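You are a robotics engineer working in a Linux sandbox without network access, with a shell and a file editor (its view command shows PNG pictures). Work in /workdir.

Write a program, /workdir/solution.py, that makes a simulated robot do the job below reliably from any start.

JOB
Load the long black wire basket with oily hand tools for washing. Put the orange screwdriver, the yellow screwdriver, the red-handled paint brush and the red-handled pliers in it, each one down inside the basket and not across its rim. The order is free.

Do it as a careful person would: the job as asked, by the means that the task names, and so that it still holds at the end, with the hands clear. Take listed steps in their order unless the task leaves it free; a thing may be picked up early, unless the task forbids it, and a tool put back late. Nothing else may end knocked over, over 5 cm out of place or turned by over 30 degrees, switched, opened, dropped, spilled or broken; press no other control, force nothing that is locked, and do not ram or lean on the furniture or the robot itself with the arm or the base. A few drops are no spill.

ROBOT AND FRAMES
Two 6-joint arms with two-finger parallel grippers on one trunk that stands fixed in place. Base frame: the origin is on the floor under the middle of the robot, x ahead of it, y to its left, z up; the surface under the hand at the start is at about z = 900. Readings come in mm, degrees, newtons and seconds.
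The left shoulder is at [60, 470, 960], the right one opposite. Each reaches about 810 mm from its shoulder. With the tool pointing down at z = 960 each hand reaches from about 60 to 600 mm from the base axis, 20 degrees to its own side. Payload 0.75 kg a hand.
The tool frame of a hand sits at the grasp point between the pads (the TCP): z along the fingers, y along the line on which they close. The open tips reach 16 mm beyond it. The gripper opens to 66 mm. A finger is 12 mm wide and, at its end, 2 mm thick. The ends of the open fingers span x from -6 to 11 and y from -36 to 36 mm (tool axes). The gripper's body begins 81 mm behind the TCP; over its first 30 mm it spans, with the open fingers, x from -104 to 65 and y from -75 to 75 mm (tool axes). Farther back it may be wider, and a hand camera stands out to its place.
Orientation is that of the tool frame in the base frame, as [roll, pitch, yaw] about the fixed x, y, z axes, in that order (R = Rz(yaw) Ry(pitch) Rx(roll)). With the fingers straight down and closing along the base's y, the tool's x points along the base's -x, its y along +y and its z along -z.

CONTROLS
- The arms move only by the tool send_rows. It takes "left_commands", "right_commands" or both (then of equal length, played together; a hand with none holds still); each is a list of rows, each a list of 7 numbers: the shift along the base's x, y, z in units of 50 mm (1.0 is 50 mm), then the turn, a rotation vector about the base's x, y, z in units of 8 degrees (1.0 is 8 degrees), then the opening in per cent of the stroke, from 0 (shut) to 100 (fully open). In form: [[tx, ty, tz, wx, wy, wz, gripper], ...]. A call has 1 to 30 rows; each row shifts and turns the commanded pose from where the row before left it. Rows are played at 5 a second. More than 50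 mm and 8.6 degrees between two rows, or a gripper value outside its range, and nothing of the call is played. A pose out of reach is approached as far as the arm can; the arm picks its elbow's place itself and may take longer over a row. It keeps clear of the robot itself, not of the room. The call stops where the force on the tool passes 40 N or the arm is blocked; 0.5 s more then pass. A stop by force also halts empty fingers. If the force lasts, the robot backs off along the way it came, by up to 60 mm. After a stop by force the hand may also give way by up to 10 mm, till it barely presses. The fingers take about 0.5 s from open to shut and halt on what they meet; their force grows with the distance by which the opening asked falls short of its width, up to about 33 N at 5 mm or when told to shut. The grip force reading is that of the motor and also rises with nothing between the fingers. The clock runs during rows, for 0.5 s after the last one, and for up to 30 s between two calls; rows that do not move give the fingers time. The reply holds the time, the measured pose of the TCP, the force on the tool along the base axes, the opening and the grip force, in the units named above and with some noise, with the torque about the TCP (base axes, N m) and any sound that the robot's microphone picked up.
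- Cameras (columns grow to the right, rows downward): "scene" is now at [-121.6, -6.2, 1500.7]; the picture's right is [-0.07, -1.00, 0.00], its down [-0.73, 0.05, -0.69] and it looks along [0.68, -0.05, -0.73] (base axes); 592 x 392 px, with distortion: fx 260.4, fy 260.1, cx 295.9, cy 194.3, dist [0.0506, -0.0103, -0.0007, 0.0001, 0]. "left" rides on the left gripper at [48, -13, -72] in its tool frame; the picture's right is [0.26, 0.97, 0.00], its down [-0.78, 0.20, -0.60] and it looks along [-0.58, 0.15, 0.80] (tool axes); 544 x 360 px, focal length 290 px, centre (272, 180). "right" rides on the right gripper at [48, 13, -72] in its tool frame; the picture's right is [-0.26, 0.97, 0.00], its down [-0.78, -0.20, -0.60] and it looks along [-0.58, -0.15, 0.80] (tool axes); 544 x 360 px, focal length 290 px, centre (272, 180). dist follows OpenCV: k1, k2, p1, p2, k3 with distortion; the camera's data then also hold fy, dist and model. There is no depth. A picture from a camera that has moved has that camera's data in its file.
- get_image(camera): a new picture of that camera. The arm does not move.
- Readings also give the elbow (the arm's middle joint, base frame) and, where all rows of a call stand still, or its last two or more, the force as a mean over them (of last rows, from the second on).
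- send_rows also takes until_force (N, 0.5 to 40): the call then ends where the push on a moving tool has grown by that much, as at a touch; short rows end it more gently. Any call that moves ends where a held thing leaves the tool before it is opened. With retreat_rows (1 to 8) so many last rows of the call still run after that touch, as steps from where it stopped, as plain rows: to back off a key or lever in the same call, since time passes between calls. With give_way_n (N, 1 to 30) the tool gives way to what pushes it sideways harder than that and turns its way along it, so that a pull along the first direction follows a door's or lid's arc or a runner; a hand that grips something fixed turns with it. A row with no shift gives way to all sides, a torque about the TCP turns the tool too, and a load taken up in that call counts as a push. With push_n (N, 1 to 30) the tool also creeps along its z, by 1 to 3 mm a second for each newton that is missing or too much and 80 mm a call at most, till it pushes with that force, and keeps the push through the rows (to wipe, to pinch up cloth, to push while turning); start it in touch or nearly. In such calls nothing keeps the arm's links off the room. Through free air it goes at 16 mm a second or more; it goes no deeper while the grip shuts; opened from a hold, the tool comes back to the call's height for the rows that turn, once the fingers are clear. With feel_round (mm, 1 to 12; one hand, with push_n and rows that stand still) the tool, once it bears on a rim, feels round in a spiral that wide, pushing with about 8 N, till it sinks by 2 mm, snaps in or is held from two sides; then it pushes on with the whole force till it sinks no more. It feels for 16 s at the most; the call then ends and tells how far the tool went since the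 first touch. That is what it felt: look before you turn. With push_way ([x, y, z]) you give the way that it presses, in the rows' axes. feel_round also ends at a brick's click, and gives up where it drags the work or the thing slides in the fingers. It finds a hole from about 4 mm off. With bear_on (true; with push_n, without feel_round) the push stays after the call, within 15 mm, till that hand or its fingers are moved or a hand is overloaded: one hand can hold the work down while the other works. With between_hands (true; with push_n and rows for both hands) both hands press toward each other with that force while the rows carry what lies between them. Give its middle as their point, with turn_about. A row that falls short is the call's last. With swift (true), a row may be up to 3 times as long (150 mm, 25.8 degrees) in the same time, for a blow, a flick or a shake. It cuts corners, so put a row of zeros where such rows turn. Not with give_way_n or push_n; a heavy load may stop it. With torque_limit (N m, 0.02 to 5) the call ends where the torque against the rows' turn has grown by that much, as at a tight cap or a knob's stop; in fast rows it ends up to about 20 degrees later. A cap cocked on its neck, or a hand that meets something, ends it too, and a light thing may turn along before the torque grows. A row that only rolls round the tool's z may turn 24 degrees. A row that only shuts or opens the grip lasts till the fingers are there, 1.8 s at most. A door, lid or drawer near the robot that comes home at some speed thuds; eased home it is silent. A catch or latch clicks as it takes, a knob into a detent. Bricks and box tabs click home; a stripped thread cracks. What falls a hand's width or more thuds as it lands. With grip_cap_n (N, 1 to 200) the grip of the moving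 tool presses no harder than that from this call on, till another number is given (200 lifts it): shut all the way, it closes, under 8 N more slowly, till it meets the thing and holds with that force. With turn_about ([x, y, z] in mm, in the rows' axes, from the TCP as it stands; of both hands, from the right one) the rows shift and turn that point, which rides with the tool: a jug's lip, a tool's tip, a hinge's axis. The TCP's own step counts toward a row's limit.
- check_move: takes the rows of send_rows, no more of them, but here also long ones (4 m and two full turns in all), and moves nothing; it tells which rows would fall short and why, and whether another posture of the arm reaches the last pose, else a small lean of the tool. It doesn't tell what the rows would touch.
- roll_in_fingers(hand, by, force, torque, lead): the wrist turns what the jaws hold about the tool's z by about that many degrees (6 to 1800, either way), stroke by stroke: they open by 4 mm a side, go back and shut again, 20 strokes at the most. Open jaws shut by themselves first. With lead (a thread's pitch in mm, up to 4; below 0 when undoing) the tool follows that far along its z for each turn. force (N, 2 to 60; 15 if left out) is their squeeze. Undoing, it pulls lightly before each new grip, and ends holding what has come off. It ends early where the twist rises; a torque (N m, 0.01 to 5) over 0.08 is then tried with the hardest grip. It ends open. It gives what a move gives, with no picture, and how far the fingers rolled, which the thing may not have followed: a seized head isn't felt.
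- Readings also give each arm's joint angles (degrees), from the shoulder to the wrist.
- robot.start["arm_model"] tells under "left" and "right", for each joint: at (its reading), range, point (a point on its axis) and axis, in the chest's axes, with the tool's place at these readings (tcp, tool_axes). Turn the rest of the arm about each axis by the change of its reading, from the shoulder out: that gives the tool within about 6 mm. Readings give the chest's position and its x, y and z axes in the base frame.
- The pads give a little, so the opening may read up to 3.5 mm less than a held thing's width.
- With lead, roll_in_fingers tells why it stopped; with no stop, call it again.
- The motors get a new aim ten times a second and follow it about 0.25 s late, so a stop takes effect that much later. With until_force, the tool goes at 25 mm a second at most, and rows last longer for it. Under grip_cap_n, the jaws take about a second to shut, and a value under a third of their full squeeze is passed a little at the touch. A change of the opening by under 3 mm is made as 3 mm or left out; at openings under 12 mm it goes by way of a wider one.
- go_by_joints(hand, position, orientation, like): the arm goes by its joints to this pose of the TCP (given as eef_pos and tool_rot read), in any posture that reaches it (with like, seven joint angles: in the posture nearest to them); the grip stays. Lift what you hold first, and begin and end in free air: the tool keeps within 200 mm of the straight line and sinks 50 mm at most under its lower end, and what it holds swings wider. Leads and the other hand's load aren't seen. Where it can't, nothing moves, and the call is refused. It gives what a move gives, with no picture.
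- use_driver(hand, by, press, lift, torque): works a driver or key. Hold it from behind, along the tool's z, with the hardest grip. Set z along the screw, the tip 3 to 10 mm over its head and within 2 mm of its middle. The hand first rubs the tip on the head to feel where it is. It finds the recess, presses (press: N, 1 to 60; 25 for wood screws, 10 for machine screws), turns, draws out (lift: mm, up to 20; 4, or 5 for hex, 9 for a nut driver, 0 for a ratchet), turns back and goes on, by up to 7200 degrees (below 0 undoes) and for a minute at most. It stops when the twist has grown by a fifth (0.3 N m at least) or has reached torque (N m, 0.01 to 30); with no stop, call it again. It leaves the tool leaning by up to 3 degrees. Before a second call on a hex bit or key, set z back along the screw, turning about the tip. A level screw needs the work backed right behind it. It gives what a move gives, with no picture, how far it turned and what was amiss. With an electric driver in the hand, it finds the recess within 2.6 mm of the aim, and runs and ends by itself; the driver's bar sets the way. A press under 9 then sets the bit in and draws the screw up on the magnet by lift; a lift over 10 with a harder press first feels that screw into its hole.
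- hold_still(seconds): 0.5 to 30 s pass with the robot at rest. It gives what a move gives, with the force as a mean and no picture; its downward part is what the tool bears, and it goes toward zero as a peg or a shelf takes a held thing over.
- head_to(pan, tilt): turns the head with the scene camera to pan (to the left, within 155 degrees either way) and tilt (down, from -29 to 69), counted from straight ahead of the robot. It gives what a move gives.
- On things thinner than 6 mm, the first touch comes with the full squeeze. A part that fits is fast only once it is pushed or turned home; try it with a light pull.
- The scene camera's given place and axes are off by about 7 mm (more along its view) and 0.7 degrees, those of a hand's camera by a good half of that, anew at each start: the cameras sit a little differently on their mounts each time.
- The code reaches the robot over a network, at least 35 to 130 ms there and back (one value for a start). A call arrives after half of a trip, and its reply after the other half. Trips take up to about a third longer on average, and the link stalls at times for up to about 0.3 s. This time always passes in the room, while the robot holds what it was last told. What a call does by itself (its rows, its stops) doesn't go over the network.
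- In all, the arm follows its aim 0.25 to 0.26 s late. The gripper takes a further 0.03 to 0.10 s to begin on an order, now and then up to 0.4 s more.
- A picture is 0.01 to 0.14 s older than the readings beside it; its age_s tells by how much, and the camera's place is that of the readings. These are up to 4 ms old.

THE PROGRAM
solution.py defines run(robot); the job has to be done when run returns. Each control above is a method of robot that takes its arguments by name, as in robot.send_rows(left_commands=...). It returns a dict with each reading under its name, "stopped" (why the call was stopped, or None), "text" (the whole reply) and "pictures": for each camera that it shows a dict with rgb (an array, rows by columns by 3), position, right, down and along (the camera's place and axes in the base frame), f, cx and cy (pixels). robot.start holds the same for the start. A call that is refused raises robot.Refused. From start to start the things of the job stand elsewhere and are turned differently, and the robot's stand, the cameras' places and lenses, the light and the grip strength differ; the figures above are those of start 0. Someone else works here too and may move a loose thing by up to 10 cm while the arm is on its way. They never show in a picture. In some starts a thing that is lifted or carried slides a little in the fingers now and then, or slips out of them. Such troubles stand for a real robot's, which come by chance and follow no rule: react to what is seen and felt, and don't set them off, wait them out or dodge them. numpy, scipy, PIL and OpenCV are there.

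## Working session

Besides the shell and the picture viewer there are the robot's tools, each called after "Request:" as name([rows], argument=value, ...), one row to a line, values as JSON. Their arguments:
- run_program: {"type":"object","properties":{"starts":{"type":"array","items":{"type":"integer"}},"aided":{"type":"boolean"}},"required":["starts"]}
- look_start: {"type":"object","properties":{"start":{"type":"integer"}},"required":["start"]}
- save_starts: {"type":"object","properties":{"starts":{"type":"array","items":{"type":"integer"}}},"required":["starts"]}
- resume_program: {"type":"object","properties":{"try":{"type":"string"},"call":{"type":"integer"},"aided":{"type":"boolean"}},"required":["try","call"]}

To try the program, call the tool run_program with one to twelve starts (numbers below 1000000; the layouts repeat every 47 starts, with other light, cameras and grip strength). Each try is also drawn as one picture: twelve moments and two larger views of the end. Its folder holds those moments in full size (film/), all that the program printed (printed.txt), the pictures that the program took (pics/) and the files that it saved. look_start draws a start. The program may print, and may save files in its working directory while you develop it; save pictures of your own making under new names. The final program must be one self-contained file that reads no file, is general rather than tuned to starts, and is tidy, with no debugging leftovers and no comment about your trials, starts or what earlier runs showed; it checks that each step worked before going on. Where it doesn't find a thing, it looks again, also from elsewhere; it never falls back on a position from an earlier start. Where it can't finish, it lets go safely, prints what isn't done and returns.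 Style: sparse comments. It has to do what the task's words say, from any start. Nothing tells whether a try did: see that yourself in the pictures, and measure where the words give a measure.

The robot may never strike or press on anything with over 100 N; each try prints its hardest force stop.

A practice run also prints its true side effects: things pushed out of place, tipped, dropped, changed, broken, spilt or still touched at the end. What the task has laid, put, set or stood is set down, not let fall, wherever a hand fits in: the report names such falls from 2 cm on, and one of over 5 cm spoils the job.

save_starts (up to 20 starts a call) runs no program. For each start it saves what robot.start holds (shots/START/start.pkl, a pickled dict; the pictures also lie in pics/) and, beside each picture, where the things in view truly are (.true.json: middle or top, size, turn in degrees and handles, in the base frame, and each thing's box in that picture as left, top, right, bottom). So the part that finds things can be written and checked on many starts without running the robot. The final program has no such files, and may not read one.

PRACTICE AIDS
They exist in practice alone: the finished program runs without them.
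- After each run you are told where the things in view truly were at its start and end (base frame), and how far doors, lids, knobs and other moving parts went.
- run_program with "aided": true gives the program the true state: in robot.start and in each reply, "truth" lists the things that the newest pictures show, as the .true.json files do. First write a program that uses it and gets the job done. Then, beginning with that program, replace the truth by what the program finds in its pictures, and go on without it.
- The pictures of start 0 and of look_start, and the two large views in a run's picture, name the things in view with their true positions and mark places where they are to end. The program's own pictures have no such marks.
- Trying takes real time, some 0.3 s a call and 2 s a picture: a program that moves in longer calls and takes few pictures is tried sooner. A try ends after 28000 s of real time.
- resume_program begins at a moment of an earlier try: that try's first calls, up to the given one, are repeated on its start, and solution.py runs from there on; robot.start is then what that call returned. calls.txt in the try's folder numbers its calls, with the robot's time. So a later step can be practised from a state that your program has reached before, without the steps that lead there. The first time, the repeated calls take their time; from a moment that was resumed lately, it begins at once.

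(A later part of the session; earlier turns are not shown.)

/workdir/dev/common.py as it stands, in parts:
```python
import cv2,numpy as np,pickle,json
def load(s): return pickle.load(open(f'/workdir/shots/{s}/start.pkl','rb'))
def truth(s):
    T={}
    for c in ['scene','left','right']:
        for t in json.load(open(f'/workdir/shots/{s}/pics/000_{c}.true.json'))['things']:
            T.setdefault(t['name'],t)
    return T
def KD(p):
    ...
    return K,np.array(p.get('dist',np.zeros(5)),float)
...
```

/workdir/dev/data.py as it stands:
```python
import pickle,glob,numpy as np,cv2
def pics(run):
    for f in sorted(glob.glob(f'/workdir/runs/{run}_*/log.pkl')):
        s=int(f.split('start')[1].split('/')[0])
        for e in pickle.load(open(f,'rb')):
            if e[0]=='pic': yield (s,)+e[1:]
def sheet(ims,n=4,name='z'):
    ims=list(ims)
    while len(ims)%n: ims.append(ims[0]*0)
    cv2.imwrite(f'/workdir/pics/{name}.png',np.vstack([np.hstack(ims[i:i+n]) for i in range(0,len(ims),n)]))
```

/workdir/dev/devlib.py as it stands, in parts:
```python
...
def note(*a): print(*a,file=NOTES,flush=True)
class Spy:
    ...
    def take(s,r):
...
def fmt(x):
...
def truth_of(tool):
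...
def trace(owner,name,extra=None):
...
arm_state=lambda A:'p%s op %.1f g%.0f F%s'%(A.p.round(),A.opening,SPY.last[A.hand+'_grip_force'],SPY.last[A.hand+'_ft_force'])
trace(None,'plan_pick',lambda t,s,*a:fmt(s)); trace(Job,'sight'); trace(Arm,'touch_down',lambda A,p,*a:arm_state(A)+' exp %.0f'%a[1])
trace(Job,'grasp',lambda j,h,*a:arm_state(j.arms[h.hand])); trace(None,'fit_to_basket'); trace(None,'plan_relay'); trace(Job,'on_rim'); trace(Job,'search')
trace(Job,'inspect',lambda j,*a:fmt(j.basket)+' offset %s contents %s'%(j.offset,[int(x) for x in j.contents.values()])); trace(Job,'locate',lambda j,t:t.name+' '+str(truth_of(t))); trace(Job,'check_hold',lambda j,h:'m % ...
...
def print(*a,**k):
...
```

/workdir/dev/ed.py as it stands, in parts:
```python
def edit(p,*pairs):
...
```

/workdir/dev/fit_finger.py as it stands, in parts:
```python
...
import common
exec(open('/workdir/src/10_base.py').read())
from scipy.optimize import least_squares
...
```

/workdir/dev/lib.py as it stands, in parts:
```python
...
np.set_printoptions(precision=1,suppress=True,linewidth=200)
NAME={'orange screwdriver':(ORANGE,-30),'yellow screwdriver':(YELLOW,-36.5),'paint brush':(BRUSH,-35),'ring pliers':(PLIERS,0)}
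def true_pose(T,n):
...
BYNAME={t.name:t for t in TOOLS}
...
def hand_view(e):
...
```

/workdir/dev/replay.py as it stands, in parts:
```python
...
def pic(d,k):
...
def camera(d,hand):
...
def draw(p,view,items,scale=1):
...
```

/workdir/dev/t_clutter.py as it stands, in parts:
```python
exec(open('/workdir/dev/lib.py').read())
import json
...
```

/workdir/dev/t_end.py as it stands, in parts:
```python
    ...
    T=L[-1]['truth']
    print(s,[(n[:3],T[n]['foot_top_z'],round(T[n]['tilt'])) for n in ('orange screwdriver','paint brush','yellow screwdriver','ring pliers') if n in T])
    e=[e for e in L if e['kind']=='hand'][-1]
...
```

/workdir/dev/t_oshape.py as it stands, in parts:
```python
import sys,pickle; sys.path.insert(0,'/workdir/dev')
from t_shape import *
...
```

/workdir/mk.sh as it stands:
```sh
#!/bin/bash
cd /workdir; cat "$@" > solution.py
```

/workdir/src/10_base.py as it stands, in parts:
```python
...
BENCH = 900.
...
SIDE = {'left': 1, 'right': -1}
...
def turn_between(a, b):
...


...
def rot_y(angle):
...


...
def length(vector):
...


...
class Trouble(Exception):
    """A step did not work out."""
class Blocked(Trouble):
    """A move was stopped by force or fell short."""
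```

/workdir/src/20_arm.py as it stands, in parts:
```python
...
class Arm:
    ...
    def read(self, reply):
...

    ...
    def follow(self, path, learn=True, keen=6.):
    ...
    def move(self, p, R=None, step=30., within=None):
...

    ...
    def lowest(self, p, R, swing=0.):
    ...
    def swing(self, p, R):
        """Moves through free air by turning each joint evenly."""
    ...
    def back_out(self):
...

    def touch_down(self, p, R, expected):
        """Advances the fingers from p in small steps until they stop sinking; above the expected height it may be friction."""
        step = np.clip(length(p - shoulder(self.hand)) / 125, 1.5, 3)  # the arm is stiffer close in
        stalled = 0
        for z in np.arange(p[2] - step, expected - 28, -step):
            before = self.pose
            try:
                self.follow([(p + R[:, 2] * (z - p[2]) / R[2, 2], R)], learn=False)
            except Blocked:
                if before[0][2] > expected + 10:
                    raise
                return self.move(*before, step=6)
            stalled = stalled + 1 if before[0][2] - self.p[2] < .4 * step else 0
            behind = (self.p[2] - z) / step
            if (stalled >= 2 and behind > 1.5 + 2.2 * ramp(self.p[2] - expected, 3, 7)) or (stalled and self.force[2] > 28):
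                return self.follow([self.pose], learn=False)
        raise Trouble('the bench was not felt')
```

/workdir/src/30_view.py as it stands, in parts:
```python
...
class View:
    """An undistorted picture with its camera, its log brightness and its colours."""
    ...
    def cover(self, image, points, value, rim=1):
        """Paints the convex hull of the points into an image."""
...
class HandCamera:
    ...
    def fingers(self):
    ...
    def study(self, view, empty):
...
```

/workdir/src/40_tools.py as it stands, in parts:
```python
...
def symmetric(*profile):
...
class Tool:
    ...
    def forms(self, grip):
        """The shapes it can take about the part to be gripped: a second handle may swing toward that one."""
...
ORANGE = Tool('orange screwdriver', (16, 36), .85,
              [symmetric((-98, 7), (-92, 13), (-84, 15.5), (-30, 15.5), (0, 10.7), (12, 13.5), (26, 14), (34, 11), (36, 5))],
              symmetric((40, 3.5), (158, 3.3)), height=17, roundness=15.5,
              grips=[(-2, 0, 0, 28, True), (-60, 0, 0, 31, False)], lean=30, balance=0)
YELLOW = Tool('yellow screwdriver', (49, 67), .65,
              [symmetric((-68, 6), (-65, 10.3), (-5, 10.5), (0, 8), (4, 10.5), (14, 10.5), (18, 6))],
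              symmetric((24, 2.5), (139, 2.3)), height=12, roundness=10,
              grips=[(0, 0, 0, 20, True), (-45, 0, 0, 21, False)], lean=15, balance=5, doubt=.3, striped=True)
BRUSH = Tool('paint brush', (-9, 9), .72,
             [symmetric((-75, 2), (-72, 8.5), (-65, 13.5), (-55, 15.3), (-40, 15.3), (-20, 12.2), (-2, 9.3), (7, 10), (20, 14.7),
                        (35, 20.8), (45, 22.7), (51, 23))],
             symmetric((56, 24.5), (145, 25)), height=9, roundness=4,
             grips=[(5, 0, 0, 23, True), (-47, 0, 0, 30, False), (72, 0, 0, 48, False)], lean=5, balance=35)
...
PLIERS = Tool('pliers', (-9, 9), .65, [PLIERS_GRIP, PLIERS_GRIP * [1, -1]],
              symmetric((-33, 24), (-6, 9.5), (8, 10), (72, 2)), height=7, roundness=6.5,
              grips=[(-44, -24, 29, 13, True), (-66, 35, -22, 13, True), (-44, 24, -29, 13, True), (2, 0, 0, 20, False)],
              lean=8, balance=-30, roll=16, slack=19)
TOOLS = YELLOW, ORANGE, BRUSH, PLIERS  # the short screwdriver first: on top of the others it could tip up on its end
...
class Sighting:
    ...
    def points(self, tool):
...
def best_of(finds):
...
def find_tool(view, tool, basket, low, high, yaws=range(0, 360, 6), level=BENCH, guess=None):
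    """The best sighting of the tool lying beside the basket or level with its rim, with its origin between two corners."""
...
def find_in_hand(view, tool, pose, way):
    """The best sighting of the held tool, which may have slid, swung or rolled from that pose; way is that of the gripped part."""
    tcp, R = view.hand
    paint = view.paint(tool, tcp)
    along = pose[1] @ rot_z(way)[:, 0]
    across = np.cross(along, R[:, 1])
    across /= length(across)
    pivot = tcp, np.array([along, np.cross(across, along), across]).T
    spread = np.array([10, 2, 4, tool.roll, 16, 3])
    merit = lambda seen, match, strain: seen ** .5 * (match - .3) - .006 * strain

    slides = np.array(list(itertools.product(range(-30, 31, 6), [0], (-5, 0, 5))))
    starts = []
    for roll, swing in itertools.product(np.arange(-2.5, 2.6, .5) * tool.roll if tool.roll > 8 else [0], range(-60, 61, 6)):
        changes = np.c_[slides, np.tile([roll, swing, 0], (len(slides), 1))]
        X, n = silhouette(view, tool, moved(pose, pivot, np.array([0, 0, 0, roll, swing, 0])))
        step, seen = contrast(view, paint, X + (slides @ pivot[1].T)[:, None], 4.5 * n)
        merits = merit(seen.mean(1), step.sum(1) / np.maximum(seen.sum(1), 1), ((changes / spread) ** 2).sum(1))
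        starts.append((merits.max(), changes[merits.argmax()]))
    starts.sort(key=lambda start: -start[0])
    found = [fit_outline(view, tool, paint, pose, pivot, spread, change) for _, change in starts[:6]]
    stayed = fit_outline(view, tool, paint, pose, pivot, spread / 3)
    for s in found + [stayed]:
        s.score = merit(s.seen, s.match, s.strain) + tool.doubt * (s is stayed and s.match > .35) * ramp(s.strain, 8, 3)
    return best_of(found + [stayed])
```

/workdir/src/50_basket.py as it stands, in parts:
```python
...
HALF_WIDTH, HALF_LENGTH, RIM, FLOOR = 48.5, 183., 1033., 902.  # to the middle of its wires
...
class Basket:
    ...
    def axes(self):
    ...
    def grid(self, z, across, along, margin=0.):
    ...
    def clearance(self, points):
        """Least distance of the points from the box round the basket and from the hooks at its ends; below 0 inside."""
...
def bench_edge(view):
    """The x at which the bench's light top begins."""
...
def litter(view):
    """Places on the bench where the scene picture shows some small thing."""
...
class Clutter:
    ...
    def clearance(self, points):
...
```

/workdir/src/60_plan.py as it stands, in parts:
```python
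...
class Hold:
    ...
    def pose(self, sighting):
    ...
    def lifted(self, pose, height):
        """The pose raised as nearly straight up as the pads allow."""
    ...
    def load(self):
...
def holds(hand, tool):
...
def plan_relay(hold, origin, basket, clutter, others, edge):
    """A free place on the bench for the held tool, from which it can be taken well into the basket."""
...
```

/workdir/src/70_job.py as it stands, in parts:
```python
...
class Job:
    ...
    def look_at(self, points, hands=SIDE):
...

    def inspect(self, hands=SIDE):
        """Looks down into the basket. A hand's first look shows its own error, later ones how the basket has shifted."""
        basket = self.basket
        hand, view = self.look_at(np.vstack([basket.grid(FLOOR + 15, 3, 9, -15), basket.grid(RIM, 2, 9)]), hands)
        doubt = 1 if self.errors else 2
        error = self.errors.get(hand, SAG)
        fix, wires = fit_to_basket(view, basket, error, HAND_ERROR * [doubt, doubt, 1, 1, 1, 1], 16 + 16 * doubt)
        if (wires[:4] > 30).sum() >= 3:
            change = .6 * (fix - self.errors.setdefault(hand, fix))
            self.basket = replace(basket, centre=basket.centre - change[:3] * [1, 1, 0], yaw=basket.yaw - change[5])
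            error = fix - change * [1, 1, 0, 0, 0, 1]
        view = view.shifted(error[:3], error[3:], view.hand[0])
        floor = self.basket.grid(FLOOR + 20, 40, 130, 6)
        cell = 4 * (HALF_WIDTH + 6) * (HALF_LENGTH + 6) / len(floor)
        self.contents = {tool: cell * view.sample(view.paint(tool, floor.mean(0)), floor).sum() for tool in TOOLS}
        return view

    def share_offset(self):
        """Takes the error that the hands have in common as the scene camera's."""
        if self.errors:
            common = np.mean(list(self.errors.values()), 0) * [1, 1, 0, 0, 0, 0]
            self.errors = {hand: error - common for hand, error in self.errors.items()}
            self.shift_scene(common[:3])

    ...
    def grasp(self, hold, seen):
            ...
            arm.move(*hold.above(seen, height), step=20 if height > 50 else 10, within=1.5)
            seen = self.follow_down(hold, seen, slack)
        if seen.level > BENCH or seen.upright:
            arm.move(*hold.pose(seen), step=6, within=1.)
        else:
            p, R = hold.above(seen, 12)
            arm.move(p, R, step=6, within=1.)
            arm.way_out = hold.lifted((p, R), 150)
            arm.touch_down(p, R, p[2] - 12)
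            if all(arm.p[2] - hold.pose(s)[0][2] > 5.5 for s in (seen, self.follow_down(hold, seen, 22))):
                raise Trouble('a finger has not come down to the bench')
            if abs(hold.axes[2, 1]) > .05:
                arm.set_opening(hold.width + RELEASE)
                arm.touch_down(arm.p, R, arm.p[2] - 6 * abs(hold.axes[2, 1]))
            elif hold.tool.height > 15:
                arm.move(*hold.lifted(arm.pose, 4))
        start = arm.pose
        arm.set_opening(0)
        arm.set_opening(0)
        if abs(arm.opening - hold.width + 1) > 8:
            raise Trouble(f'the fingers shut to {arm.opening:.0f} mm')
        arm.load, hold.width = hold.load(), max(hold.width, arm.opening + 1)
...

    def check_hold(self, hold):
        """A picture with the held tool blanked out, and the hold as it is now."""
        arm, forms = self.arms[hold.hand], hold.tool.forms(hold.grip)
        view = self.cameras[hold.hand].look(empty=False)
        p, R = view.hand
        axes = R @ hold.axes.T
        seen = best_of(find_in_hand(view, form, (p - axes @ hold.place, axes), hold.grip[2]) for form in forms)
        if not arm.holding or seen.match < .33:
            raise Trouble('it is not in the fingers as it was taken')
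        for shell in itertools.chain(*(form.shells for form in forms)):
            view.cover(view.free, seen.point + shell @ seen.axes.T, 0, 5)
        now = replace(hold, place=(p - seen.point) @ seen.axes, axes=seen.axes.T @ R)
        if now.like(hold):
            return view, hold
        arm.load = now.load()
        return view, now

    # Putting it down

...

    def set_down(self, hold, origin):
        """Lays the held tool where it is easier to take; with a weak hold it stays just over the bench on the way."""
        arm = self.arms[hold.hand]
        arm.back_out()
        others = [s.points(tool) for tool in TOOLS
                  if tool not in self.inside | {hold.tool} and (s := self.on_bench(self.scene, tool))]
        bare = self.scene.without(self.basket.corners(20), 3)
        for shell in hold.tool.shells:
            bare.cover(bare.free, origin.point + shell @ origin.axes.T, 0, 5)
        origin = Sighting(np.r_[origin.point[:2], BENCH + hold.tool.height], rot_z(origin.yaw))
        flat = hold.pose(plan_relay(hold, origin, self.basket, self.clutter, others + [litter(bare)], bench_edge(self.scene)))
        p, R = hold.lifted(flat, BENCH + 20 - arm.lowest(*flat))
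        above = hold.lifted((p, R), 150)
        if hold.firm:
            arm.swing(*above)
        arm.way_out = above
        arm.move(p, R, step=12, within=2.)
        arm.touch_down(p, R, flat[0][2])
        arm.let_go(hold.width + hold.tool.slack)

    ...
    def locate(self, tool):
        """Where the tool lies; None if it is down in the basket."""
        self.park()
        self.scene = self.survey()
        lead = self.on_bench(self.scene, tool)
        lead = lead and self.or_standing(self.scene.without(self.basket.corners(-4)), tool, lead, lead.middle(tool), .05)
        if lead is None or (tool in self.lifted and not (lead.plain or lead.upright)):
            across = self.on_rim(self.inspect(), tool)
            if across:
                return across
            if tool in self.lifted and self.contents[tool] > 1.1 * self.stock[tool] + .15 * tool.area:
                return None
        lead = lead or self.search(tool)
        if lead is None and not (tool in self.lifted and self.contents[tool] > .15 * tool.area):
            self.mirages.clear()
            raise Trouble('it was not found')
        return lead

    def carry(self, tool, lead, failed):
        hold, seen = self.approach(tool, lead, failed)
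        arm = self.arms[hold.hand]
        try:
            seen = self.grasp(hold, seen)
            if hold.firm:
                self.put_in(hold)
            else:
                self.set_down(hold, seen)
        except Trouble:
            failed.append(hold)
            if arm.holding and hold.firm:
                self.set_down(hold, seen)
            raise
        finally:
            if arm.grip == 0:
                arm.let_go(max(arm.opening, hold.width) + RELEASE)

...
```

View /workdir/pics/z.png

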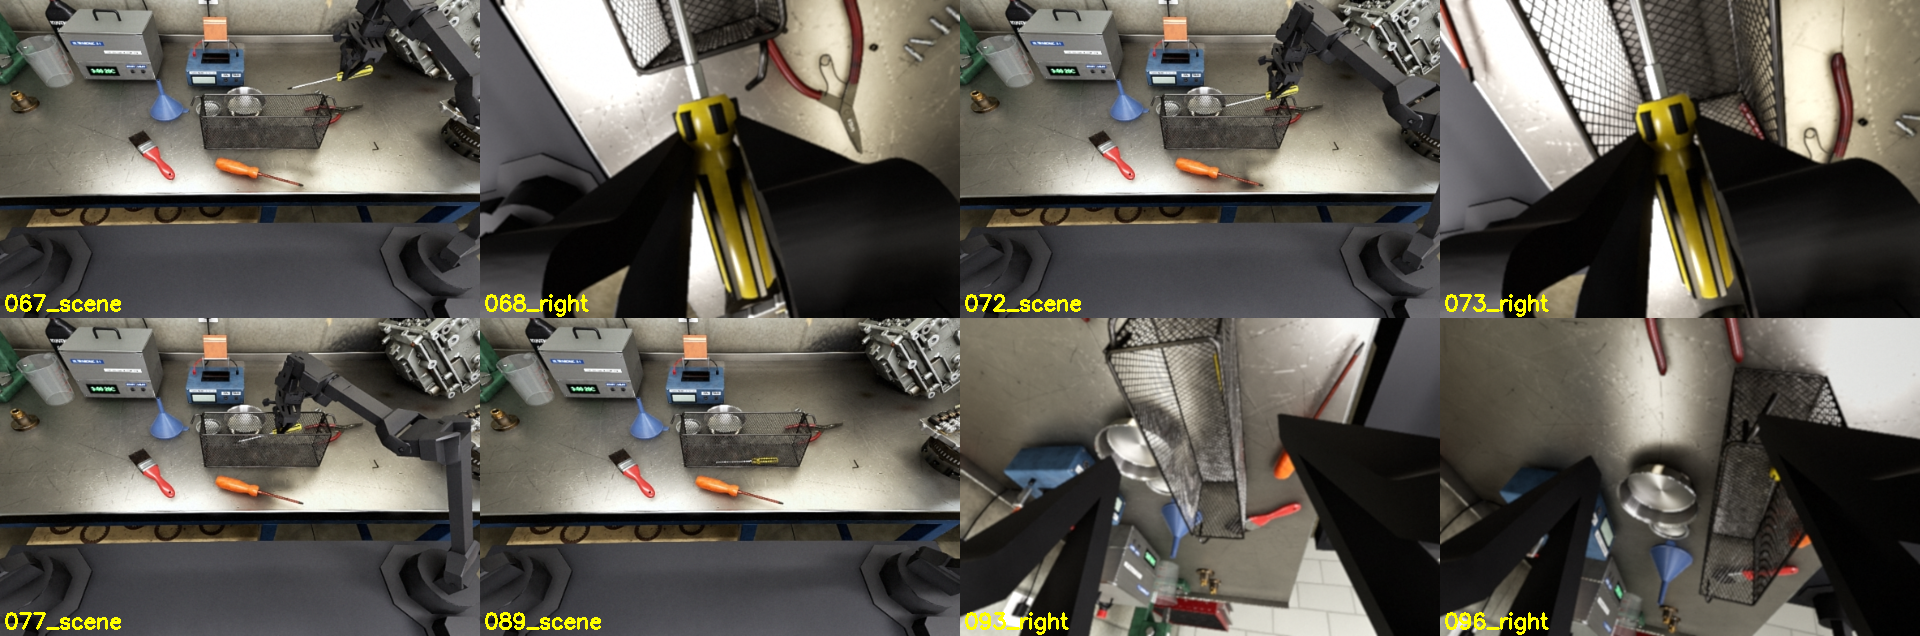

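```bash
cd /workdir && python3 - <<'E'
import sys; sys.path.insert(0,'/workdir/dev'); from ed import edit
edit('src/40_tools.py',
("[symmetric((-98, 7), (-92, 13), (-84, 15.5), (-30, 15.5), (0, 10.7), (12, 13.5), (26, 14), (34, 11), (36, 5))],\n              symmetric((40, 3.5), (158, 3.3)), height=17, roundness=15.5,",
 "[symmetric((-95, 7), (-89, 13), (-81, 15.5), (-30, 15.5), (0, 10.3), (12, 13.5), (22, 14), (30, 11), (32, 5))],\n              symmetric((36, 3.5), (160, 3.3)), height=17, roundness=13,"),
("range(-60, 61, 6)):","range(-90, 91, 6)):"))
E
./mk.sh src/*.py
cat > dev/t_215d.py <<'E'
import sys; sys.path.insert(0,'/workdir/dev')
from replay import *
from data import sheet
np.set_printoptions(precision=1,suppress=True)
d='043_start215'; cam=camera(d,'right')
for k in ('008','025','088','097','178','184','229','235','240'): cam.study(View(pic(d,k)),True)
B=Basket(np.array([472,-46,0.]),0); ims=[]
for k0,ks in (('123',('133','138','144','147','153')),('272',('280',))):
    cam.arm.opening=50; p=pic(d,k0); v=cam.study(View(p),False)
    s=find_tool(v,ORANGE,B,np.array([220,-100]),np.array([420,200])); t,R=v.hand
    print(k0,(t-s.point)@s.axes)
    hold=min(holds('right',ORANGE),key=lambda h:length(turn_between(h.axes,s.axes.T@R))+length(h.place-(t-s.point)@s.axes))
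    print(hold.place)
    ims.append(draw(p,v,[(ORANGE,s,(0,255,0))])[:,120:440])
    for k in ks:
        cam.arm.opening=24; p=pic(d,k); v=cam.study(View(p),False); t,R=v.hand; A=R@hold.axes.T
        f=find_in_hand(v,ORANGE,(t-A@hold.place,A),0)
        print(k,(t-f.point)@f.axes-hold.place,turn_between(hold.axes,f.axes.T@R),'m %.2f seen %.2f score %.2f'%(f.match,f.seen,f.score),'pitch',np.degrees(np.arcsin(f.axes[2,0])).round())
        ims.append(draw(p,v,[(ORANGE,f,(0,255,0))])[:,120:440])
sheet(ims,4)
E
python3 dev/t_215d.py
```

```text
123 [-1.1  3.9 -1.6]
[-1.2 -2.2  8.3]
133 [ 3.5 -0.2 -0.7] [-0.3  3.   1.7] m 0.49 seen 0.49 score 0.19 pitch 3.0
138 [ 3.7 -0.3 -0.7] [-0.4  2.5  1.4] m 0.58 seen 0.49 score 0.26 pitch 41.0
144 [ 5.  -0.  -2.7] [-0.9  6.5  5.1] m 0.62 seen 0.53 score 0.22 pitch 48.0
147 [ 4.1  0.  -0.7] [-0.2  5.   2.1] m 0.54 seen 0.47 score 0.23 pitch 45.0
153 [ 22.2   4.1 -13.9] [-0.5 18.9  6.6] m 0.46 seen 0.43 score 0.04 pitch -21.0
272 [ 3.5 -0.4  0.5]
[-4.5 -1.7  6.2]
280 [-3.7 -1.4  5.1] [ 0.5 44.  11.1] m 0.41 seen 0.46 score 0.03 pitch 45.0
```

View /workdir/pics/z.png

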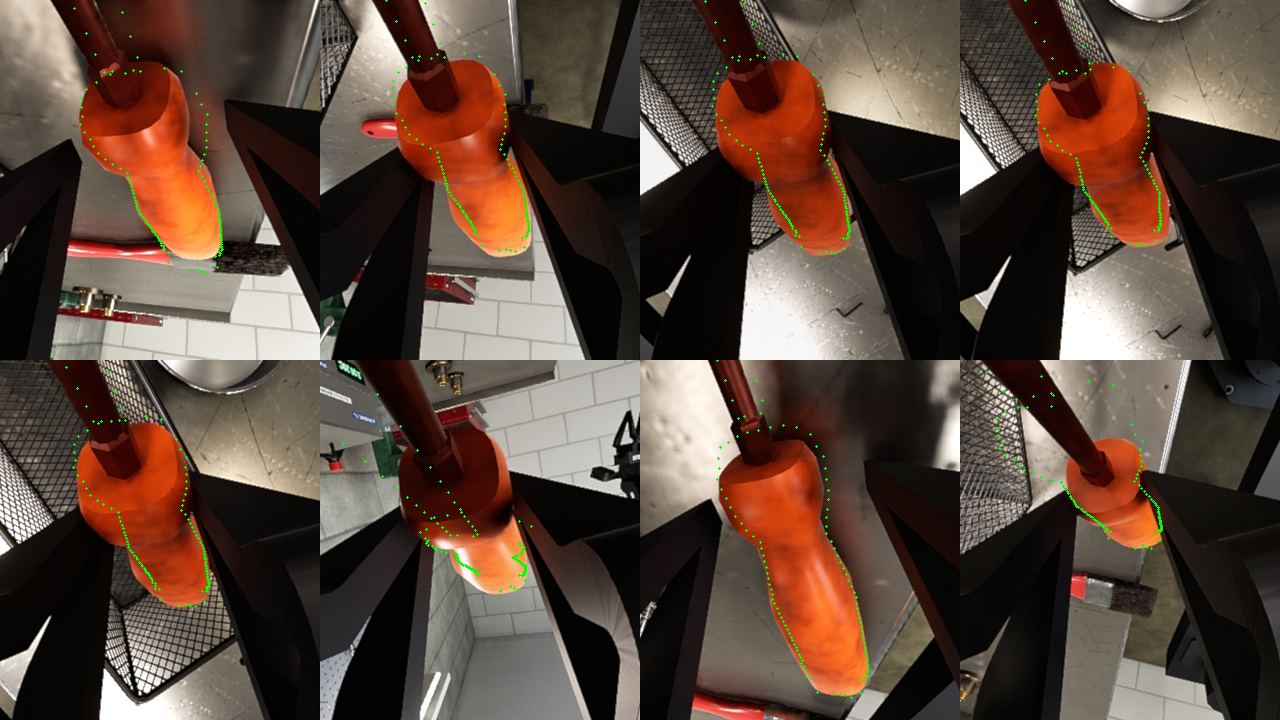

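```bash
cd /workdir && cat dev/lib.py | head -30; cat > dev/t_held3.py <<'E'
exec(open('/workdir/dev/lib.py').read())
from multiprocessing import Pool
cv2.setNumThreads(1)
def one(f):
    out=[];nom=None
    for e in pickle.load(open(f,'rb')):
        if e['kind']!='hand' or 'by' not in e: continue
        if e['by']!='check_hold': nom=None; continue
        first=nom is None
        if first: nom=e['hold']; place,G=nom[1:]
        tool=BYNAME[nom[0]]; v=hand_view(e); p,R=v.hand
        way=-np.sign(nom[1][1])*27 if tool is PLIERS and abs(nom[1][1])>10 else 0
        A=R@G.T; o=p-A@place; s=best_of([find_in_hand(v,t,(o,A),way) for t in tool.forms((0,-way))])
        np_,nG=(p-s.point)@s.axes,s.axes.T@R
        like=length(np_-place)<11 and length(turn_between(G,nG))<14
        t=e['truth'][tool.name.replace('pliers','ring pliers')]
        low=lambda o,A:(o[2]+tool.balls@A[2]-tool.radii).min()-t['foot_top_z'][0]
        out.append((f.split('/')[-2],e['n'],tool.name,first,like,length(np_-nom[1]),length(turn_between(nom[2],nG)),s.match,s.seen,low(o,A) if like else low(s.point,s.axes),e['opening']))
        if not like and s.match>.33: place,G=np_,nG
    return out
with Pool(2) as P: rows=sum(P.map(one,sorted(glob.glob('/workdir/runs/03[0-9]*/log.pkl')+glob.glob('/workdir/runs/040*/log.pkl'))),[])
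pickle.dump(rows,open('/workdir/dev/held3.pkl','wb'))
for t in TOOLS:
    r=np.array([x[3:] for x in rows if x[2]==t.name],float)
    print(t.name,len(r),'first',int(r[:,0].sum()),'moved',int((r[:,1]==0).sum()),'match',np.percentile(r[:,4],[0,2,10,50]).round(2).tolist(),'low',np.percentile(r[:,6],[0,2,50,98,100]).round().tolist())
for x in rows:
    if (not x[4] and (x[5]>14 or x[6]>22)) or x[7]<.36 or x[9]>28: print(x[0],x[1],x[2][:3],'first' if x[3] else '','same' if x[4] else 'MOVED','d%.0f a%.0f m%.2f seen%.2f low%+.0f op%.0f'%x[5:])
E
OMP_NUM_THREADS=1 OPENBLAS_NUM_THREADS=1 python3 dev/t_held3.py
```

```text
import sys,glob,time; sys.path.insert(0,'/workdir/dev')
import common
from data import *
for _f in sorted(glob.glob('/workdir/src/[1-7]*.py')): exec(compile(open(_f).read(),_f,'exec'))
np.set_printoptions(precision=1,suppress=True,linewidth=200)
NAME={'orange screwdriver':(ORANGE,-30),'yellow screwdriver':(YELLOW,-36.5),'paint brush':(BRUSH,-35),'ring pliers':(PLIERS,0)}
def true_pose(T,n):
    t=T[n]
    if n=='ring pliers': return np.array(t['centre'])+rot_z(t['yaw'])@np.array([-2.1,41.2,0]),t['yaw']+105
    return np.array(t['centre'])+rot_z(t['yaw'])[:,0]*NAME[n][1],t['yaw']
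class FakeRobot:
    def __init__(s,n): s.start=common.load(n)
    def get_image(s,camera): return {'pictures':{camera:s.pic}}
def draw_tool(im,v,tool,point,yaw,col=(0,255,0),k=1):
    for p in tool.handle+[tool.blade]:
        X=point+np.pad(p,((0,0),(0,1)))@rot_z(yaw).T
        cv2.polylines(im,[np.rint(v.project(X).clip(-2000,2000)*k*8).astype(np.int32)],True,col,1,cv2.LINE_AA,3)
import pickle
BYNAME={t.name:t for t in TOOLS}
def logs(pat):
    for f in sorted(glob.glob(f'/workdir/runs/{pat}*/log.pkl')):
        s=int(f.split('start')[1].split('/')[0])
        for e in pickle.load(open(f,'rb')):
            if isinstance(e,dict): e['start']=s; e['run']=f.split('/')[-2]; yield e
_cams={}
def hand_view(e):
    if e['hand'] not in _cams: _cams[e['hand']]=HandCamera(Arm(FakeRobot(0),e['hand']))
    c=_cams[e['hand']]; _v=View(e['pic']); c.place,c.axes=(_v.place-e['pose'][0])@e['pose'][1],e['pose'][1].T@_v.axes; c.arm.opening=e['opening']; c.votes=-((c.SHIFTS-e['shift'])**2).sum(1)
    v=c.study(View(e['pic']),False); v.R=v.axes@c.axes.T; return v
def draw_sighting(im,v,tool,f,col=(0,255,0),k=1):
yellow screwdriver 246 first 60 moved 2 match [0.41, 0.5, 0.75, 0.92] low [-66.0, -23.0, 5.0, 21.0, 66.0]
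orange screwdriver 244 first 62 moved 5 match [-0.07, 0.53, 0.64, 0.79] low [-23.0, -19.0, 10.0, 26.0, 158.0]
paint brush 243 first 62 moved 8 match [0.66, 0.71, 0.85, 0.96] low [-5.0, -3.0, 9.0, 32.0, 40.0]
pliers 247 first 61 moved 5 match [0.63, 0.69, 0.82, 0.94] low [-44.0, -41.0, 2.0, 24.0, 58.0]
031_start124 111 pai first MOVED d3 a26 m0.89 seen0.36 low+38 op24
031_start124 114 pai  same d4 a29 m0.97 seen0.36 low+30 op24
031_start124 119 pai  same d4 a29 m0.98 seen0.36 low+32 op24
031_start124 124 pai  same d4 a28 m0.98 seen0.36 low+32 op24
032_start101 55 ora  same d5 a6 m0.74 seen0.38 low+50 op26
032_start101 61 ora  same d6 a15 m0.62 seen0.43 low+50 op26
032_start101 65 ora  same d7 a12 m0.59 seen0.40 low+39 op25
032_start101 140 pai first MOVED d3 a30 m0.95 seen0.35 low+7 op24
032_start105 239 pli first same d7 a11 m0.98 seen0.36 low+58 op12
032_start95 49 ora first same d0 a0 m-0.07 seen0.69 low+158 op27
032_start95 716 pai first MOVED d13 a30 m0.97 seen0.44 low+6 op22
038_start107 58 ora first MOVED d14 a8 m0.79 seen0.40 low+8 op29
038_start143 115 pai first MOVED d3 a24 m0.87 seen0.32 low+25 op23
038_start145 42 ora first MOVED d2 a41 m0.03 seen0.21 low-1 op25
038_start145 167 pai  same d2 a8 m0.97 seen0.32 low+31 op22
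038_start145 173 pai  same d1 a8 m0.97 seen0.31 low+30 op22
038_start145 178 pai  same d0 a9 m0.99 seen0.31 low+30 op22
039_start151 261 pli first same d1 a10 m0.93 seen0.33 low+30 op13
039_start154 52 ora first MOVED d17 a8 m0.69 seen0.55 low+11 op31
039_start155 199 yel  MOVED d23 a27 m0.86 seen0.43 low+66 op16
040_start163 211 pai  same d2 a5 m0.98 seen0.37 low+40 op22
040_start163 216 pai  same d3 a5 m0.99 seen0.37 low+40 op22
040_start163 222 pai  same d2 a5 m0.99 seen0.38 low+39 op22
040_start164 184 pai first MOVED d1 a21 m0.81 seen0.41 low+31 op23
040_start165 180 pai  same d3 a10 m0.97 seen0.46 low+32 op21
040_start165 184 pai  same d2 a10 m0.96 seen0.45 low+32 op21
040_start165 188 pai  same d2 a10 m0.96 seen0.45 low+30 op21
040_start166 267 pli first MOVED d9 a25 m0.81 seen0.47 low-4 op12
040_start166 270 pli  MOVED d8 a30 m0.96 seen0.48 low-36 op12
```

```bash
cd /workdir && python3 - <<'E'
import sys; sys.path.insert(0,'/workdir/dev'); from ed import edit
edit('src/10_base.py',
('''    """A move was stopped by force or fell short."""
''','''    """A move was stopped by force or fell short."""


class Adrift(Trouble):
    """It is not known how the tool lies in the fingers."""
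'''))
edit('src/20_arm.py',
('''    def touch_down(self, p, R, expected):
        """Advances the fingers from p in small steps until they stop sinking; above the expected height it may be friction."""''',
'''    def touch_down(self, p, R, way, expected):
        """Advances from p in small steps until the fingers stop sinking; above the expected height that may be friction."""'''),
("self.follow([(p + R[:, 2] * (z - p[2]) / R[2, 2], R)], learn=False)","self.follow([(p + way * (z - p[2]) / way[2], R)], learn=False)"))
edit('src/70_job.py',
("arm.touch_down(p, R, p[2] - 12)","arm.touch_down(p, R, R[:, 2], p[2] - 12)"),
("arm.touch_down(arm.p, R, arm.p[2] - 6 * abs(hold.axes[2, 1]))","arm.touch_down(arm.p, R, R[:, 2], arm.p[2] - 6 * abs(hold.axes[2, 1]))"),
('''        if not arm.holding or seen.match < .33:
            raise Trouble('it is not in the fingers as it was taken')
        for shell in itertools.chain(*(form.shells for form in forms)):
            view.cover(view.free, seen.point + shell @ seen.axes.T, 0, 5)
        now = replace(hold, place=(p - seen.point) @ seen.axes, axes=seen.axes.T @ R)
''','''        now = replace(hold, place=(p - seen.point) @ seen.axes, axes=seen.axes.T @ R)
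        if not arm.holding or seen.match < (.33 if now.like(hold) else .6):
            arm.load = np.vstack([arm.load @ rot_y(swing) for swing in range(0, 360, 20)])
            raise Adrift('it is not in the fingers as it was taken')
        for shell in itertools.chain(*(form.shells for form in forms)):
            view.cover(view.free, seen.point + shell @ seen.axes.T, 0, 5)
'''),
('''    def set_down(self, hold, origin):
        """Lays the held tool where it is easier to take; with a weak hold it stays just over the bench on the way."""
        arm = self.arms[hold.hand]
        arm.back_out()
        others''','''    def relay(self, hold, origin):
        """A place on the bench where the held tool is easier to take."""
        others'''),
('''        flat = hold.pose(plan_relay(hold, origin, self.basket, self.clutter, others + [litter(bare)], bench_edge(self.scene)))
        p, R = hold.lifted(flat, BENCH + 20 - arm.lowest(*flat))
        above = hold.lifted((p, R), 150)
        if hold.firm:
            arm.swing(*above)
        arm.way_out = above
        arm.move(p, R, step=12, within=2.)
        arm.touch_down(p, R, flat[0][2])
''','''        return plan_relay(hold, origin, self.basket, self.clutter, others + [litter(bare)], bench_edge(self.scene))

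    def set_down(self, hold, spot):
        """Lays the held tool on the bench; with a weak hold it stays just over the bench on the way."""
        arm = self.arms[hold.hand]
        arm.back_out()
        flat = hold.pose(spot)
        p, R = hold.lifted(flat, max(5, BENCH + 20 - arm.lowest(*flat)))
        above = hold.lifted(flat, max(170, p[2] - flat[0][2]))
        if hold.firm and not (length(arm.p - above[0]) < 40 and length(turn_between(arm.R, R)) < 15):
            arm.swing(*above)
        arm.way_out = above
        arm.move(p, R, step=12, within=2.)
        arm.touch_down(p, R, flat[0] - p, flat[0][2])
'''),
('''                self.set_down(hold, seen)
        except Trouble:
            failed.append(hold)
            if arm.holding and hold.firm:
                self.set_down(hold, seen)
''','''                self.set_down(hold, self.relay(hold, seen))
        except Trouble as trouble:
            failed.append(hold)
            if arm.holding and hold.firm:
                straight_back = isinstance(trouble, Adrift) and not seen.upright and self.basket.clearance(seen.points(tool)) > 0
                self.set_down(hold, seen if straight_back else self.relay(hold, seen))
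'''),
('''    def inspect(self, hands=SIDE):''','''    def inspect(self, hands=SIDE, focus=None):'''),
('''        hand, view = self.look_at(np.vstack([basket.grid(FLOOR + 15, 3, 9, -15), basket.grid(RIM, 2, 9)]), hands)
''','''        focus = basket.grid(FLOOR + 15, 3, 9, -15) if focus is None else focus
        hand, view = self.look_at(np.vstack([focus, basket.grid(RIM, 2, 9)]), hands)
'''),
('''    def share_offset(self):''','''    def shows_inside(self, tool):
        """Whether some of the tool's colour is seen in the basket, if need be along one of its walls."""
        for wall in self.basket.grid(FLOOR + 15, 2, 18, -4).reshape(2, -1, 3):
            if self.contents[tool] <= .15 * tool.area:
                self.inspect(focus=wall)
        return self.contents[tool] > .15 * tool.area

    def share_offset(self):'''),
("if lead is None and not (tool in self.lifted and self.contents[tool] > .15 * tool.area):","if lead is None and not (tool in self.lifted and self.shows_inside(tool)):"))
edit('dev/devlib.py',("' exp %.0f'%a[1]","' exp %.0f'%a[2]"),("trace(Job,'search')","trace(Job,'search'); trace(Job,'shows_inside'); trace(Job,'set_down',lambda j,h,s:fmt(s)+' '+str(truth_of(h.tool)))"))
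E
cat > dev/hang.py <<'E'

_DONE=set(); _g=Job.grasp
def _bad(self,hold,seen):
    if hold.tool in _DONE or not hold.firm or hold.tool is PLIERS: return _g(self,hold,seen)
    _DONE.add(hold.tool); odd=int(abs(self.basket.centre[0]))%2
    dx={ORANGE:(24,-45),YELLOW:(-40,-52),BRUSH:(-50,-45)}[hold.tool][odd]; dw={ORANGE:(0,3),YELLOW:(1,1),BRUSH:(7,7)}[hold.tool][odd]
    note('FORCED',dx)
    r=_g(self,replace(hold,place=hold.place+[dx,0,0],width=hold.width+dw),seen); self.arms[hold.hand].load=hold.load(); hold.width+=dw
    return r
Job.grasp=_bad
E
./mk.sh src/*.py dev/devlib.py dev/hang.py && python3 -c "import solution" && rm -f notes.txt; cat dev/brief.sh
```

```text
#!/bin/bash
grep -v -e ' on_rim -' -e 'fit_to_basket' "$@" | sed -e 's/screwdriver//g; s/  */ /g; s/\.0\b//g; s/\. / /g; s/\.\]/]/g; s/; the commanded pose is now the measured one//; s/ st [0-9]* sc / sc /' | cut -c1-190
```

Request:
run_program(starts=[215,210,219,220], aided=true)

```text
start 215: the program ran to its end; ended at 752 s after 536 calls; force stops 0; side effects: none; picture: runs/044_start215/film.png
truly, at the start (base frame, mm): orange screwdriver middle [333.0, 46.0, 920.0], turned -86.0 degrees; mesh basket top [472.0, -46.0, 905.0], turned -89.0 degrees; yellow screwdriver middle [307.0, -452.0, 913.0], turned -89.0 degrees; paint brush middle [367.0, 252.0, 908.0], turned 179.0 degrees; ring pliers middle [600.0, -461.0, 906.0], turned 87.0 degrees; hex key middle [454.0, -434.0, 902.0], turned -175.0 degrees; shift solenoid middle [522.0, -660.0, 1011.0], turned -158.0 degrees; shift solenoid middle [536.0, -692.0, 1011.0], turned -158.0 degrees; shift solenoid middle [546.0, -720.0, 1011.0], turned -158.0 degrees; clutch drum middle [471.0, -759.0, 940.0],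 turned -90.0 degrees; pliers handle middle [616.0, -414.0, 906.0], turned to -0.0 degrees (shut 0.0, open 24.0); valve body middle [504.0, -775.0, 1010.0], turned -158.0 degrees; shift solenoid middle [556.0, -751.0, 1011.0], turned -158.0 degrees
truly, at the end (base frame, mm): orange screwdriver middle [480.0, -46.0, 917.0], turned 67.0 degrees; mesh basket top [454.0, -51.0, 905.0], turned -100.0 degrees; yellow screwdriver middle [443.0, -28.0, 915.0], turned 76.0 degrees; paint brush middle [463.0, -33.0, 935.0], turned 85.0 degrees; ring pliers middle [421.0, -62.0, 922.0], turned -12.0 degrees; shift solenoid middle [522.0, -660.0, 1011.0], turned -158.0 degrees; shift solenoid middle [536.0, -692.0, 1011.0], turned -158.0 degrees; clutch drum middle [471.0, -759.0, 940.0], turned -90.0 degrees; valve body middle [504.0, -775.0, 1010.0], turned -158.0 degrees; shift solenoid middle [546.0, -720.0, 1011.0], turned -158.0 degrees; hex key middle [454.0, -434.0, 902.0], turned -175.0 degrees; shift solenoid middle [556.0, -751.0, 1011.0], turned -158.0 degrees; shift solenoid middle [568.0, -782.0, 1011.0], turned -158.0 degrees
truly, parts that move: pliers handle turns from 0 (shut) to 24 (open) degrees: -0 at the start, -0 to 2.8 on the way, 2.2 at the end; bath heat key slides from 0 (shut) to 2 (open) mm: -0 at the start, -0 to -0 on the way, -0 at the end; test key slides from 0 (shut) to 2 (open) mm: -0 at the start, -0 to -0 on the way, -0 at the end; tester on key slides from 0 (shut) to 2 (open) mm: -0 at the start, -0 to -0 on the way, -0 at the end; pump hub bush slides from 0 (shut) to 15 (open) mm: 0 at the start, 0 to 0 on the way, 0 at the end
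orange screwdriver: stopped in row 11 (right hand): the held thing left the tool; the commanded pose is now the measured one
orange screwdriver: it is not in the fingers as it was taken
paint brush: it is not in the fingers as it was taken
All four tools are in the basket.

start 210: the program ran to its end; ended at 463 s after 322 calls; force stops 0; side effects: none; picture: runs/044_start210/film.png
truly, at the start (base frame, mm): orange screwdriver middle [289.0, -61.0, 920.0], turned -109.0 degrees; yellow screwdriver middle [273.0, -344.0, 913.0], turned -107.0 degrees; paint brush middle [368.0, 255.0, 908.0], turned 40.0 degrees; ring pliers middle [575.0, -349.0, 906.0], turned 180.0 degrees; hex key middle [404.0, -434.0, 902.0], turned -175.0 degrees; shift solenoid middle [472.0, -660.0, 1011.0], turned -158.0 degrees; shift solenoid middle [486.0, -692.0, 1011.0], turned -158.0 degrees; shift solenoid middle [496.0, -720.0, 1011.0], turned -158.0 degrees; pliers handle middle [527.0, -336.0, 906.0], turned to -0.0 degrees (shut 0.0, open 24.0); shift solenoid middle [506.0, -751.0, 1011.0], turned -158.0 degrees; valve body middle [454.0, -775.0, 1010.0], turned -158.0 degrees; clutch drum middle [421.0, -759.0, 940.0], turned -90.0 degrees; shift solenoid middle [518.0, -782.0, 1011.0], turned -158.0 degrees; funnel middle [580.0, 240.0, 962.0], turned -90.0 degrees
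truly, at the end (base frame, mm): orange screwdriver middle [484.0, -87.0, 917.0], turned 83.0 degrees; yellow screwdriver middle [439.0, -76.0, 915.0], turned 73.0 degrees; paint brush middle [421.0, -69.0, 929.0], turned 84.0 degrees; ring pliers middle [459.0, -73.0, 922.0], turned -8.0 degrees; shift solenoid middle [472.0, -660.0, 1011.0], turned -158.0 degrees; shift solenoid middle [486.0, -692.0, 1011.0], turned -158.0 degrees; valve body middle [454.0, -775.0, 1010.0], turned -158.0 degrees; shift solenoid middle [496.0, -720.0, 1011.0], turned -158.0 degrees; clutch drum middle [421.0, -759.0, 940.0], turned -90.0 degrees; hex key middle [404.0, -434.0, 902.0], turned -175.0 degrees; shift solenoid middle [506.0, -751.0, 1011.0], turned -158.0 degrees; shift solenoid middle [518.0, -782.0, 1011.0], turned -158.0 degrees; shift solenoid middle [536.0, -838.0, 1011.0], turned -158.0 degrees
truly, parts that move: pliers handle turns from 0 (shut) to 24 (open) degrees: -0 at the start, -0 to 9.5 on the way, 9.5 at the end; bath heat key slides from 0 (shut) to 2 (open) mm: -0 at the start, -0 to -0 on the way, -0 at the end; tester on key slides from 0 (shut) to 2 (open) mm: -0 at the start, -0 to -0 on the way, -0 at the end; test key slides from 0 (shut) to 2 (open) mm: -0 at the start, -0 to -0 on the way, -0 at the end; pump hub bush slides from 0 (shut) to 15 (open) mm: 0 at the start, 0 to 0 on the way, 0 at the end; sun gear bush slides from 0 (shut) to 15 (open) mm: 0 at the start, 0 to 0 on the way, 0 at the end
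paint brush: stopped in row 11 (left hand): the held thing left the tool; the commanded pose is now the measured one
All four tools are in the basket.

start 219: the program ran to its end; ended at 582 s after 435 calls; force stops 1, the hardest at 40 N; side effects: none; picture: runs/044_start219/film.png
truly, at the start (base frame, mm): orange screwdriver middle [386.0, -26.0, 920.0], turned -88.0 degrees; yellow screwdriver middle [306.0, -412.0, 913.0], turned 93.0 degrees; paint brush middle [436.0, 298.0, 908.0], turned -33.0 degrees; ring pliers middle [629.0, -452.0, 906.0], turned 98.0 degrees; hex key middle [454.0, -434.0, 902.0], turned -175.0 degrees; mesh basket middle [495.0, -80.0, 972.0], turned -90.0 degrees
truly, at the end (base frame, mm): orange screwdriver middle [531.0, -80.0, 915.0], turned -86.0 degrees; yellow screwdriver middle [470.0, -145.0, 917.0], turned -101.0 degrees; paint brush middle [487.0, -37.0, 936.0], turned -97.0 degrees; ring pliers middle [528.0, -111.0, 937.0], turned -44.0 degrees; shift solenoid middle [522.0, -660.0, 1011.0], turned -158.0 degrees; shift solenoid middle [536.0, -692.0, 1011.0], turned -158.0 degrees; clutch drum middle [471.0, -759.0, 940.0], turned -90.0 degrees; valve body middle [504.0, -775.0, 1010.0], turned -158.0 degrees; hex key middle [454.0, -434.0, 902.0], turned -175.0 degrees; shift solenoid middle [546.0, -720.0, 1011.0], turned -158.0 degrees; shift solenoid middle [556.0, -751.0, 1011.0], turned -158.0 degrees; shift solenoid middle [568.0, -782.0, 1011.0], turned -158.0 degrees
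truly, parts that move: pliers handle turns from 0 (shut) to 24 (open) degrees: -0 at the start, -0 to 9.7 on the way, 9.7 at the end; bath heat key slides from 0 (shut) to 2 (open) mm: -0 at the start, -0 to -0 on the way, -0 at the end; bath start key slides from 0 (shut) to 2 (open) mm: -0 at the start, -0 to -0 on the way, -0 at the end; pump hub bush slides from 0 (shut) to 15 (open) mm: 0 at the start, 0 to 0 on the way, 0 at the end; test key slides from 0 (shut) to 2 (open) mm: -0 at the start, -0 to -0 on the way, -0 at the end; tester on key slides from 0 (shut) to 2 (open) mm: -0 at the start, -0 to -0 on the way, -0 at the end; probe arm turns from -9 (shut) to 106 (open) degrees: 106 at the start, 106 to 106 on the way, 106 at the end
yellow screwdriver: it is not in the fingers as it was taken
yellow screwdriver: it is no longer under the hand
All four tools are in the basket.

start 220: the program ran to its end; ended at 482 s after 325 calls; force stops 0; side effects: none; picture: runs/044_start220/film.png
truly, at the start (base frame, mm): orange screwdriver middle [296.0, -25.0, 920.0], turned -101.0 degrees; mesh basket top [445.0, -80.0, 905.0], turned -90.0 degrees; yellow screwdriver middle [303.0, -439.0, 913.0], turned 91.0 degrees; paint brush middle [301.0, 292.0, 908.0], turned -49.0 degrees; ring pliers middle [501.0, -463.0, 907.0], turned -154.0 degrees; hex key middle [404.0, -434.0, 902.0], turned -175.0 degrees; mesh basket middle [445.0, -80.0, 972.0], turned -90.0 degrees; pliers handle middle [452.0, -473.0, 908.0], turned to -0.0 degrees (shut 0.0, open 24.0); funnel middle [580.0, 240.0, 962.0], turned -90.0 degrees
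truly, at the end (base frame, mm): orange screwdriver middle [483.0, -93.0, 918.0], turned 83.0 degrees; mesh basket top [445.0, -80.0, 905.0], turned -90.0 degrees; yellow screwdriver middle [408.0, -51.0, 911.0], turned 90.0 degrees; paint brush middle [469.0, -9.0, 938.0], turned -80.0 degrees; ring pliers middle [438.0, -76.0, 918.0], turned -1.0 degrees; shift solenoid middle [472.0, -660.0, 1011.0], turned -158.0 degrees; shift solenoid middle [486.0, -692.0, 1011.0], turned -158.0 degrees; valve body middle [454.0, -775.0, 1010.0], turned -158.0 degrees; shift solenoid middle [496.0, -720.0, 1011.0], turned -158.0 degrees; clutch drum middle [421.0, -759.0, 940.0], turned -90.0 degrees; hex key middle [404.0, -434.0, 902.0], turned -175.0 degrees; shift solenoid middle [506.0, -751.0, 1011.0], turned -158.0 degrees; shift solenoid middle [518.0, -782.0, 1011.0], turned -158.0 degrees; shift solenoid middle [536.0, -839.0, 1011.0], turned -158.0 degrees
truly, parts that move: pliers handle turns from 0 (shut) to 24 (open) degrees: -0 at the start, -0 to 12.5 on the way, 12.5 at the end; bath heat key slides from 0 (shut) to 2 (open) mm: -0 at the start, -0 to -0 on the way, -0 at the end; tester on key slides from 0 (shut) to 2 (open) mm: -0 at the start, -0 to -0 on the way, -0 at the end; test key slides from 0 (shut) to 2 (open) mm: -0 at the start, -0 to -0 on the way, -0 at the end; pump hub bush slides from 0 (shut) to 15 (open) mm: 0 at the start, 0 to 0 on the way, 0 at the end
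yellow screwdriver: it is no longer under the hand
pliers: stopped in row 7 (right hand): the held thing left the tool; the commanded pose is now the measured one
All four tools are in the basket.
```

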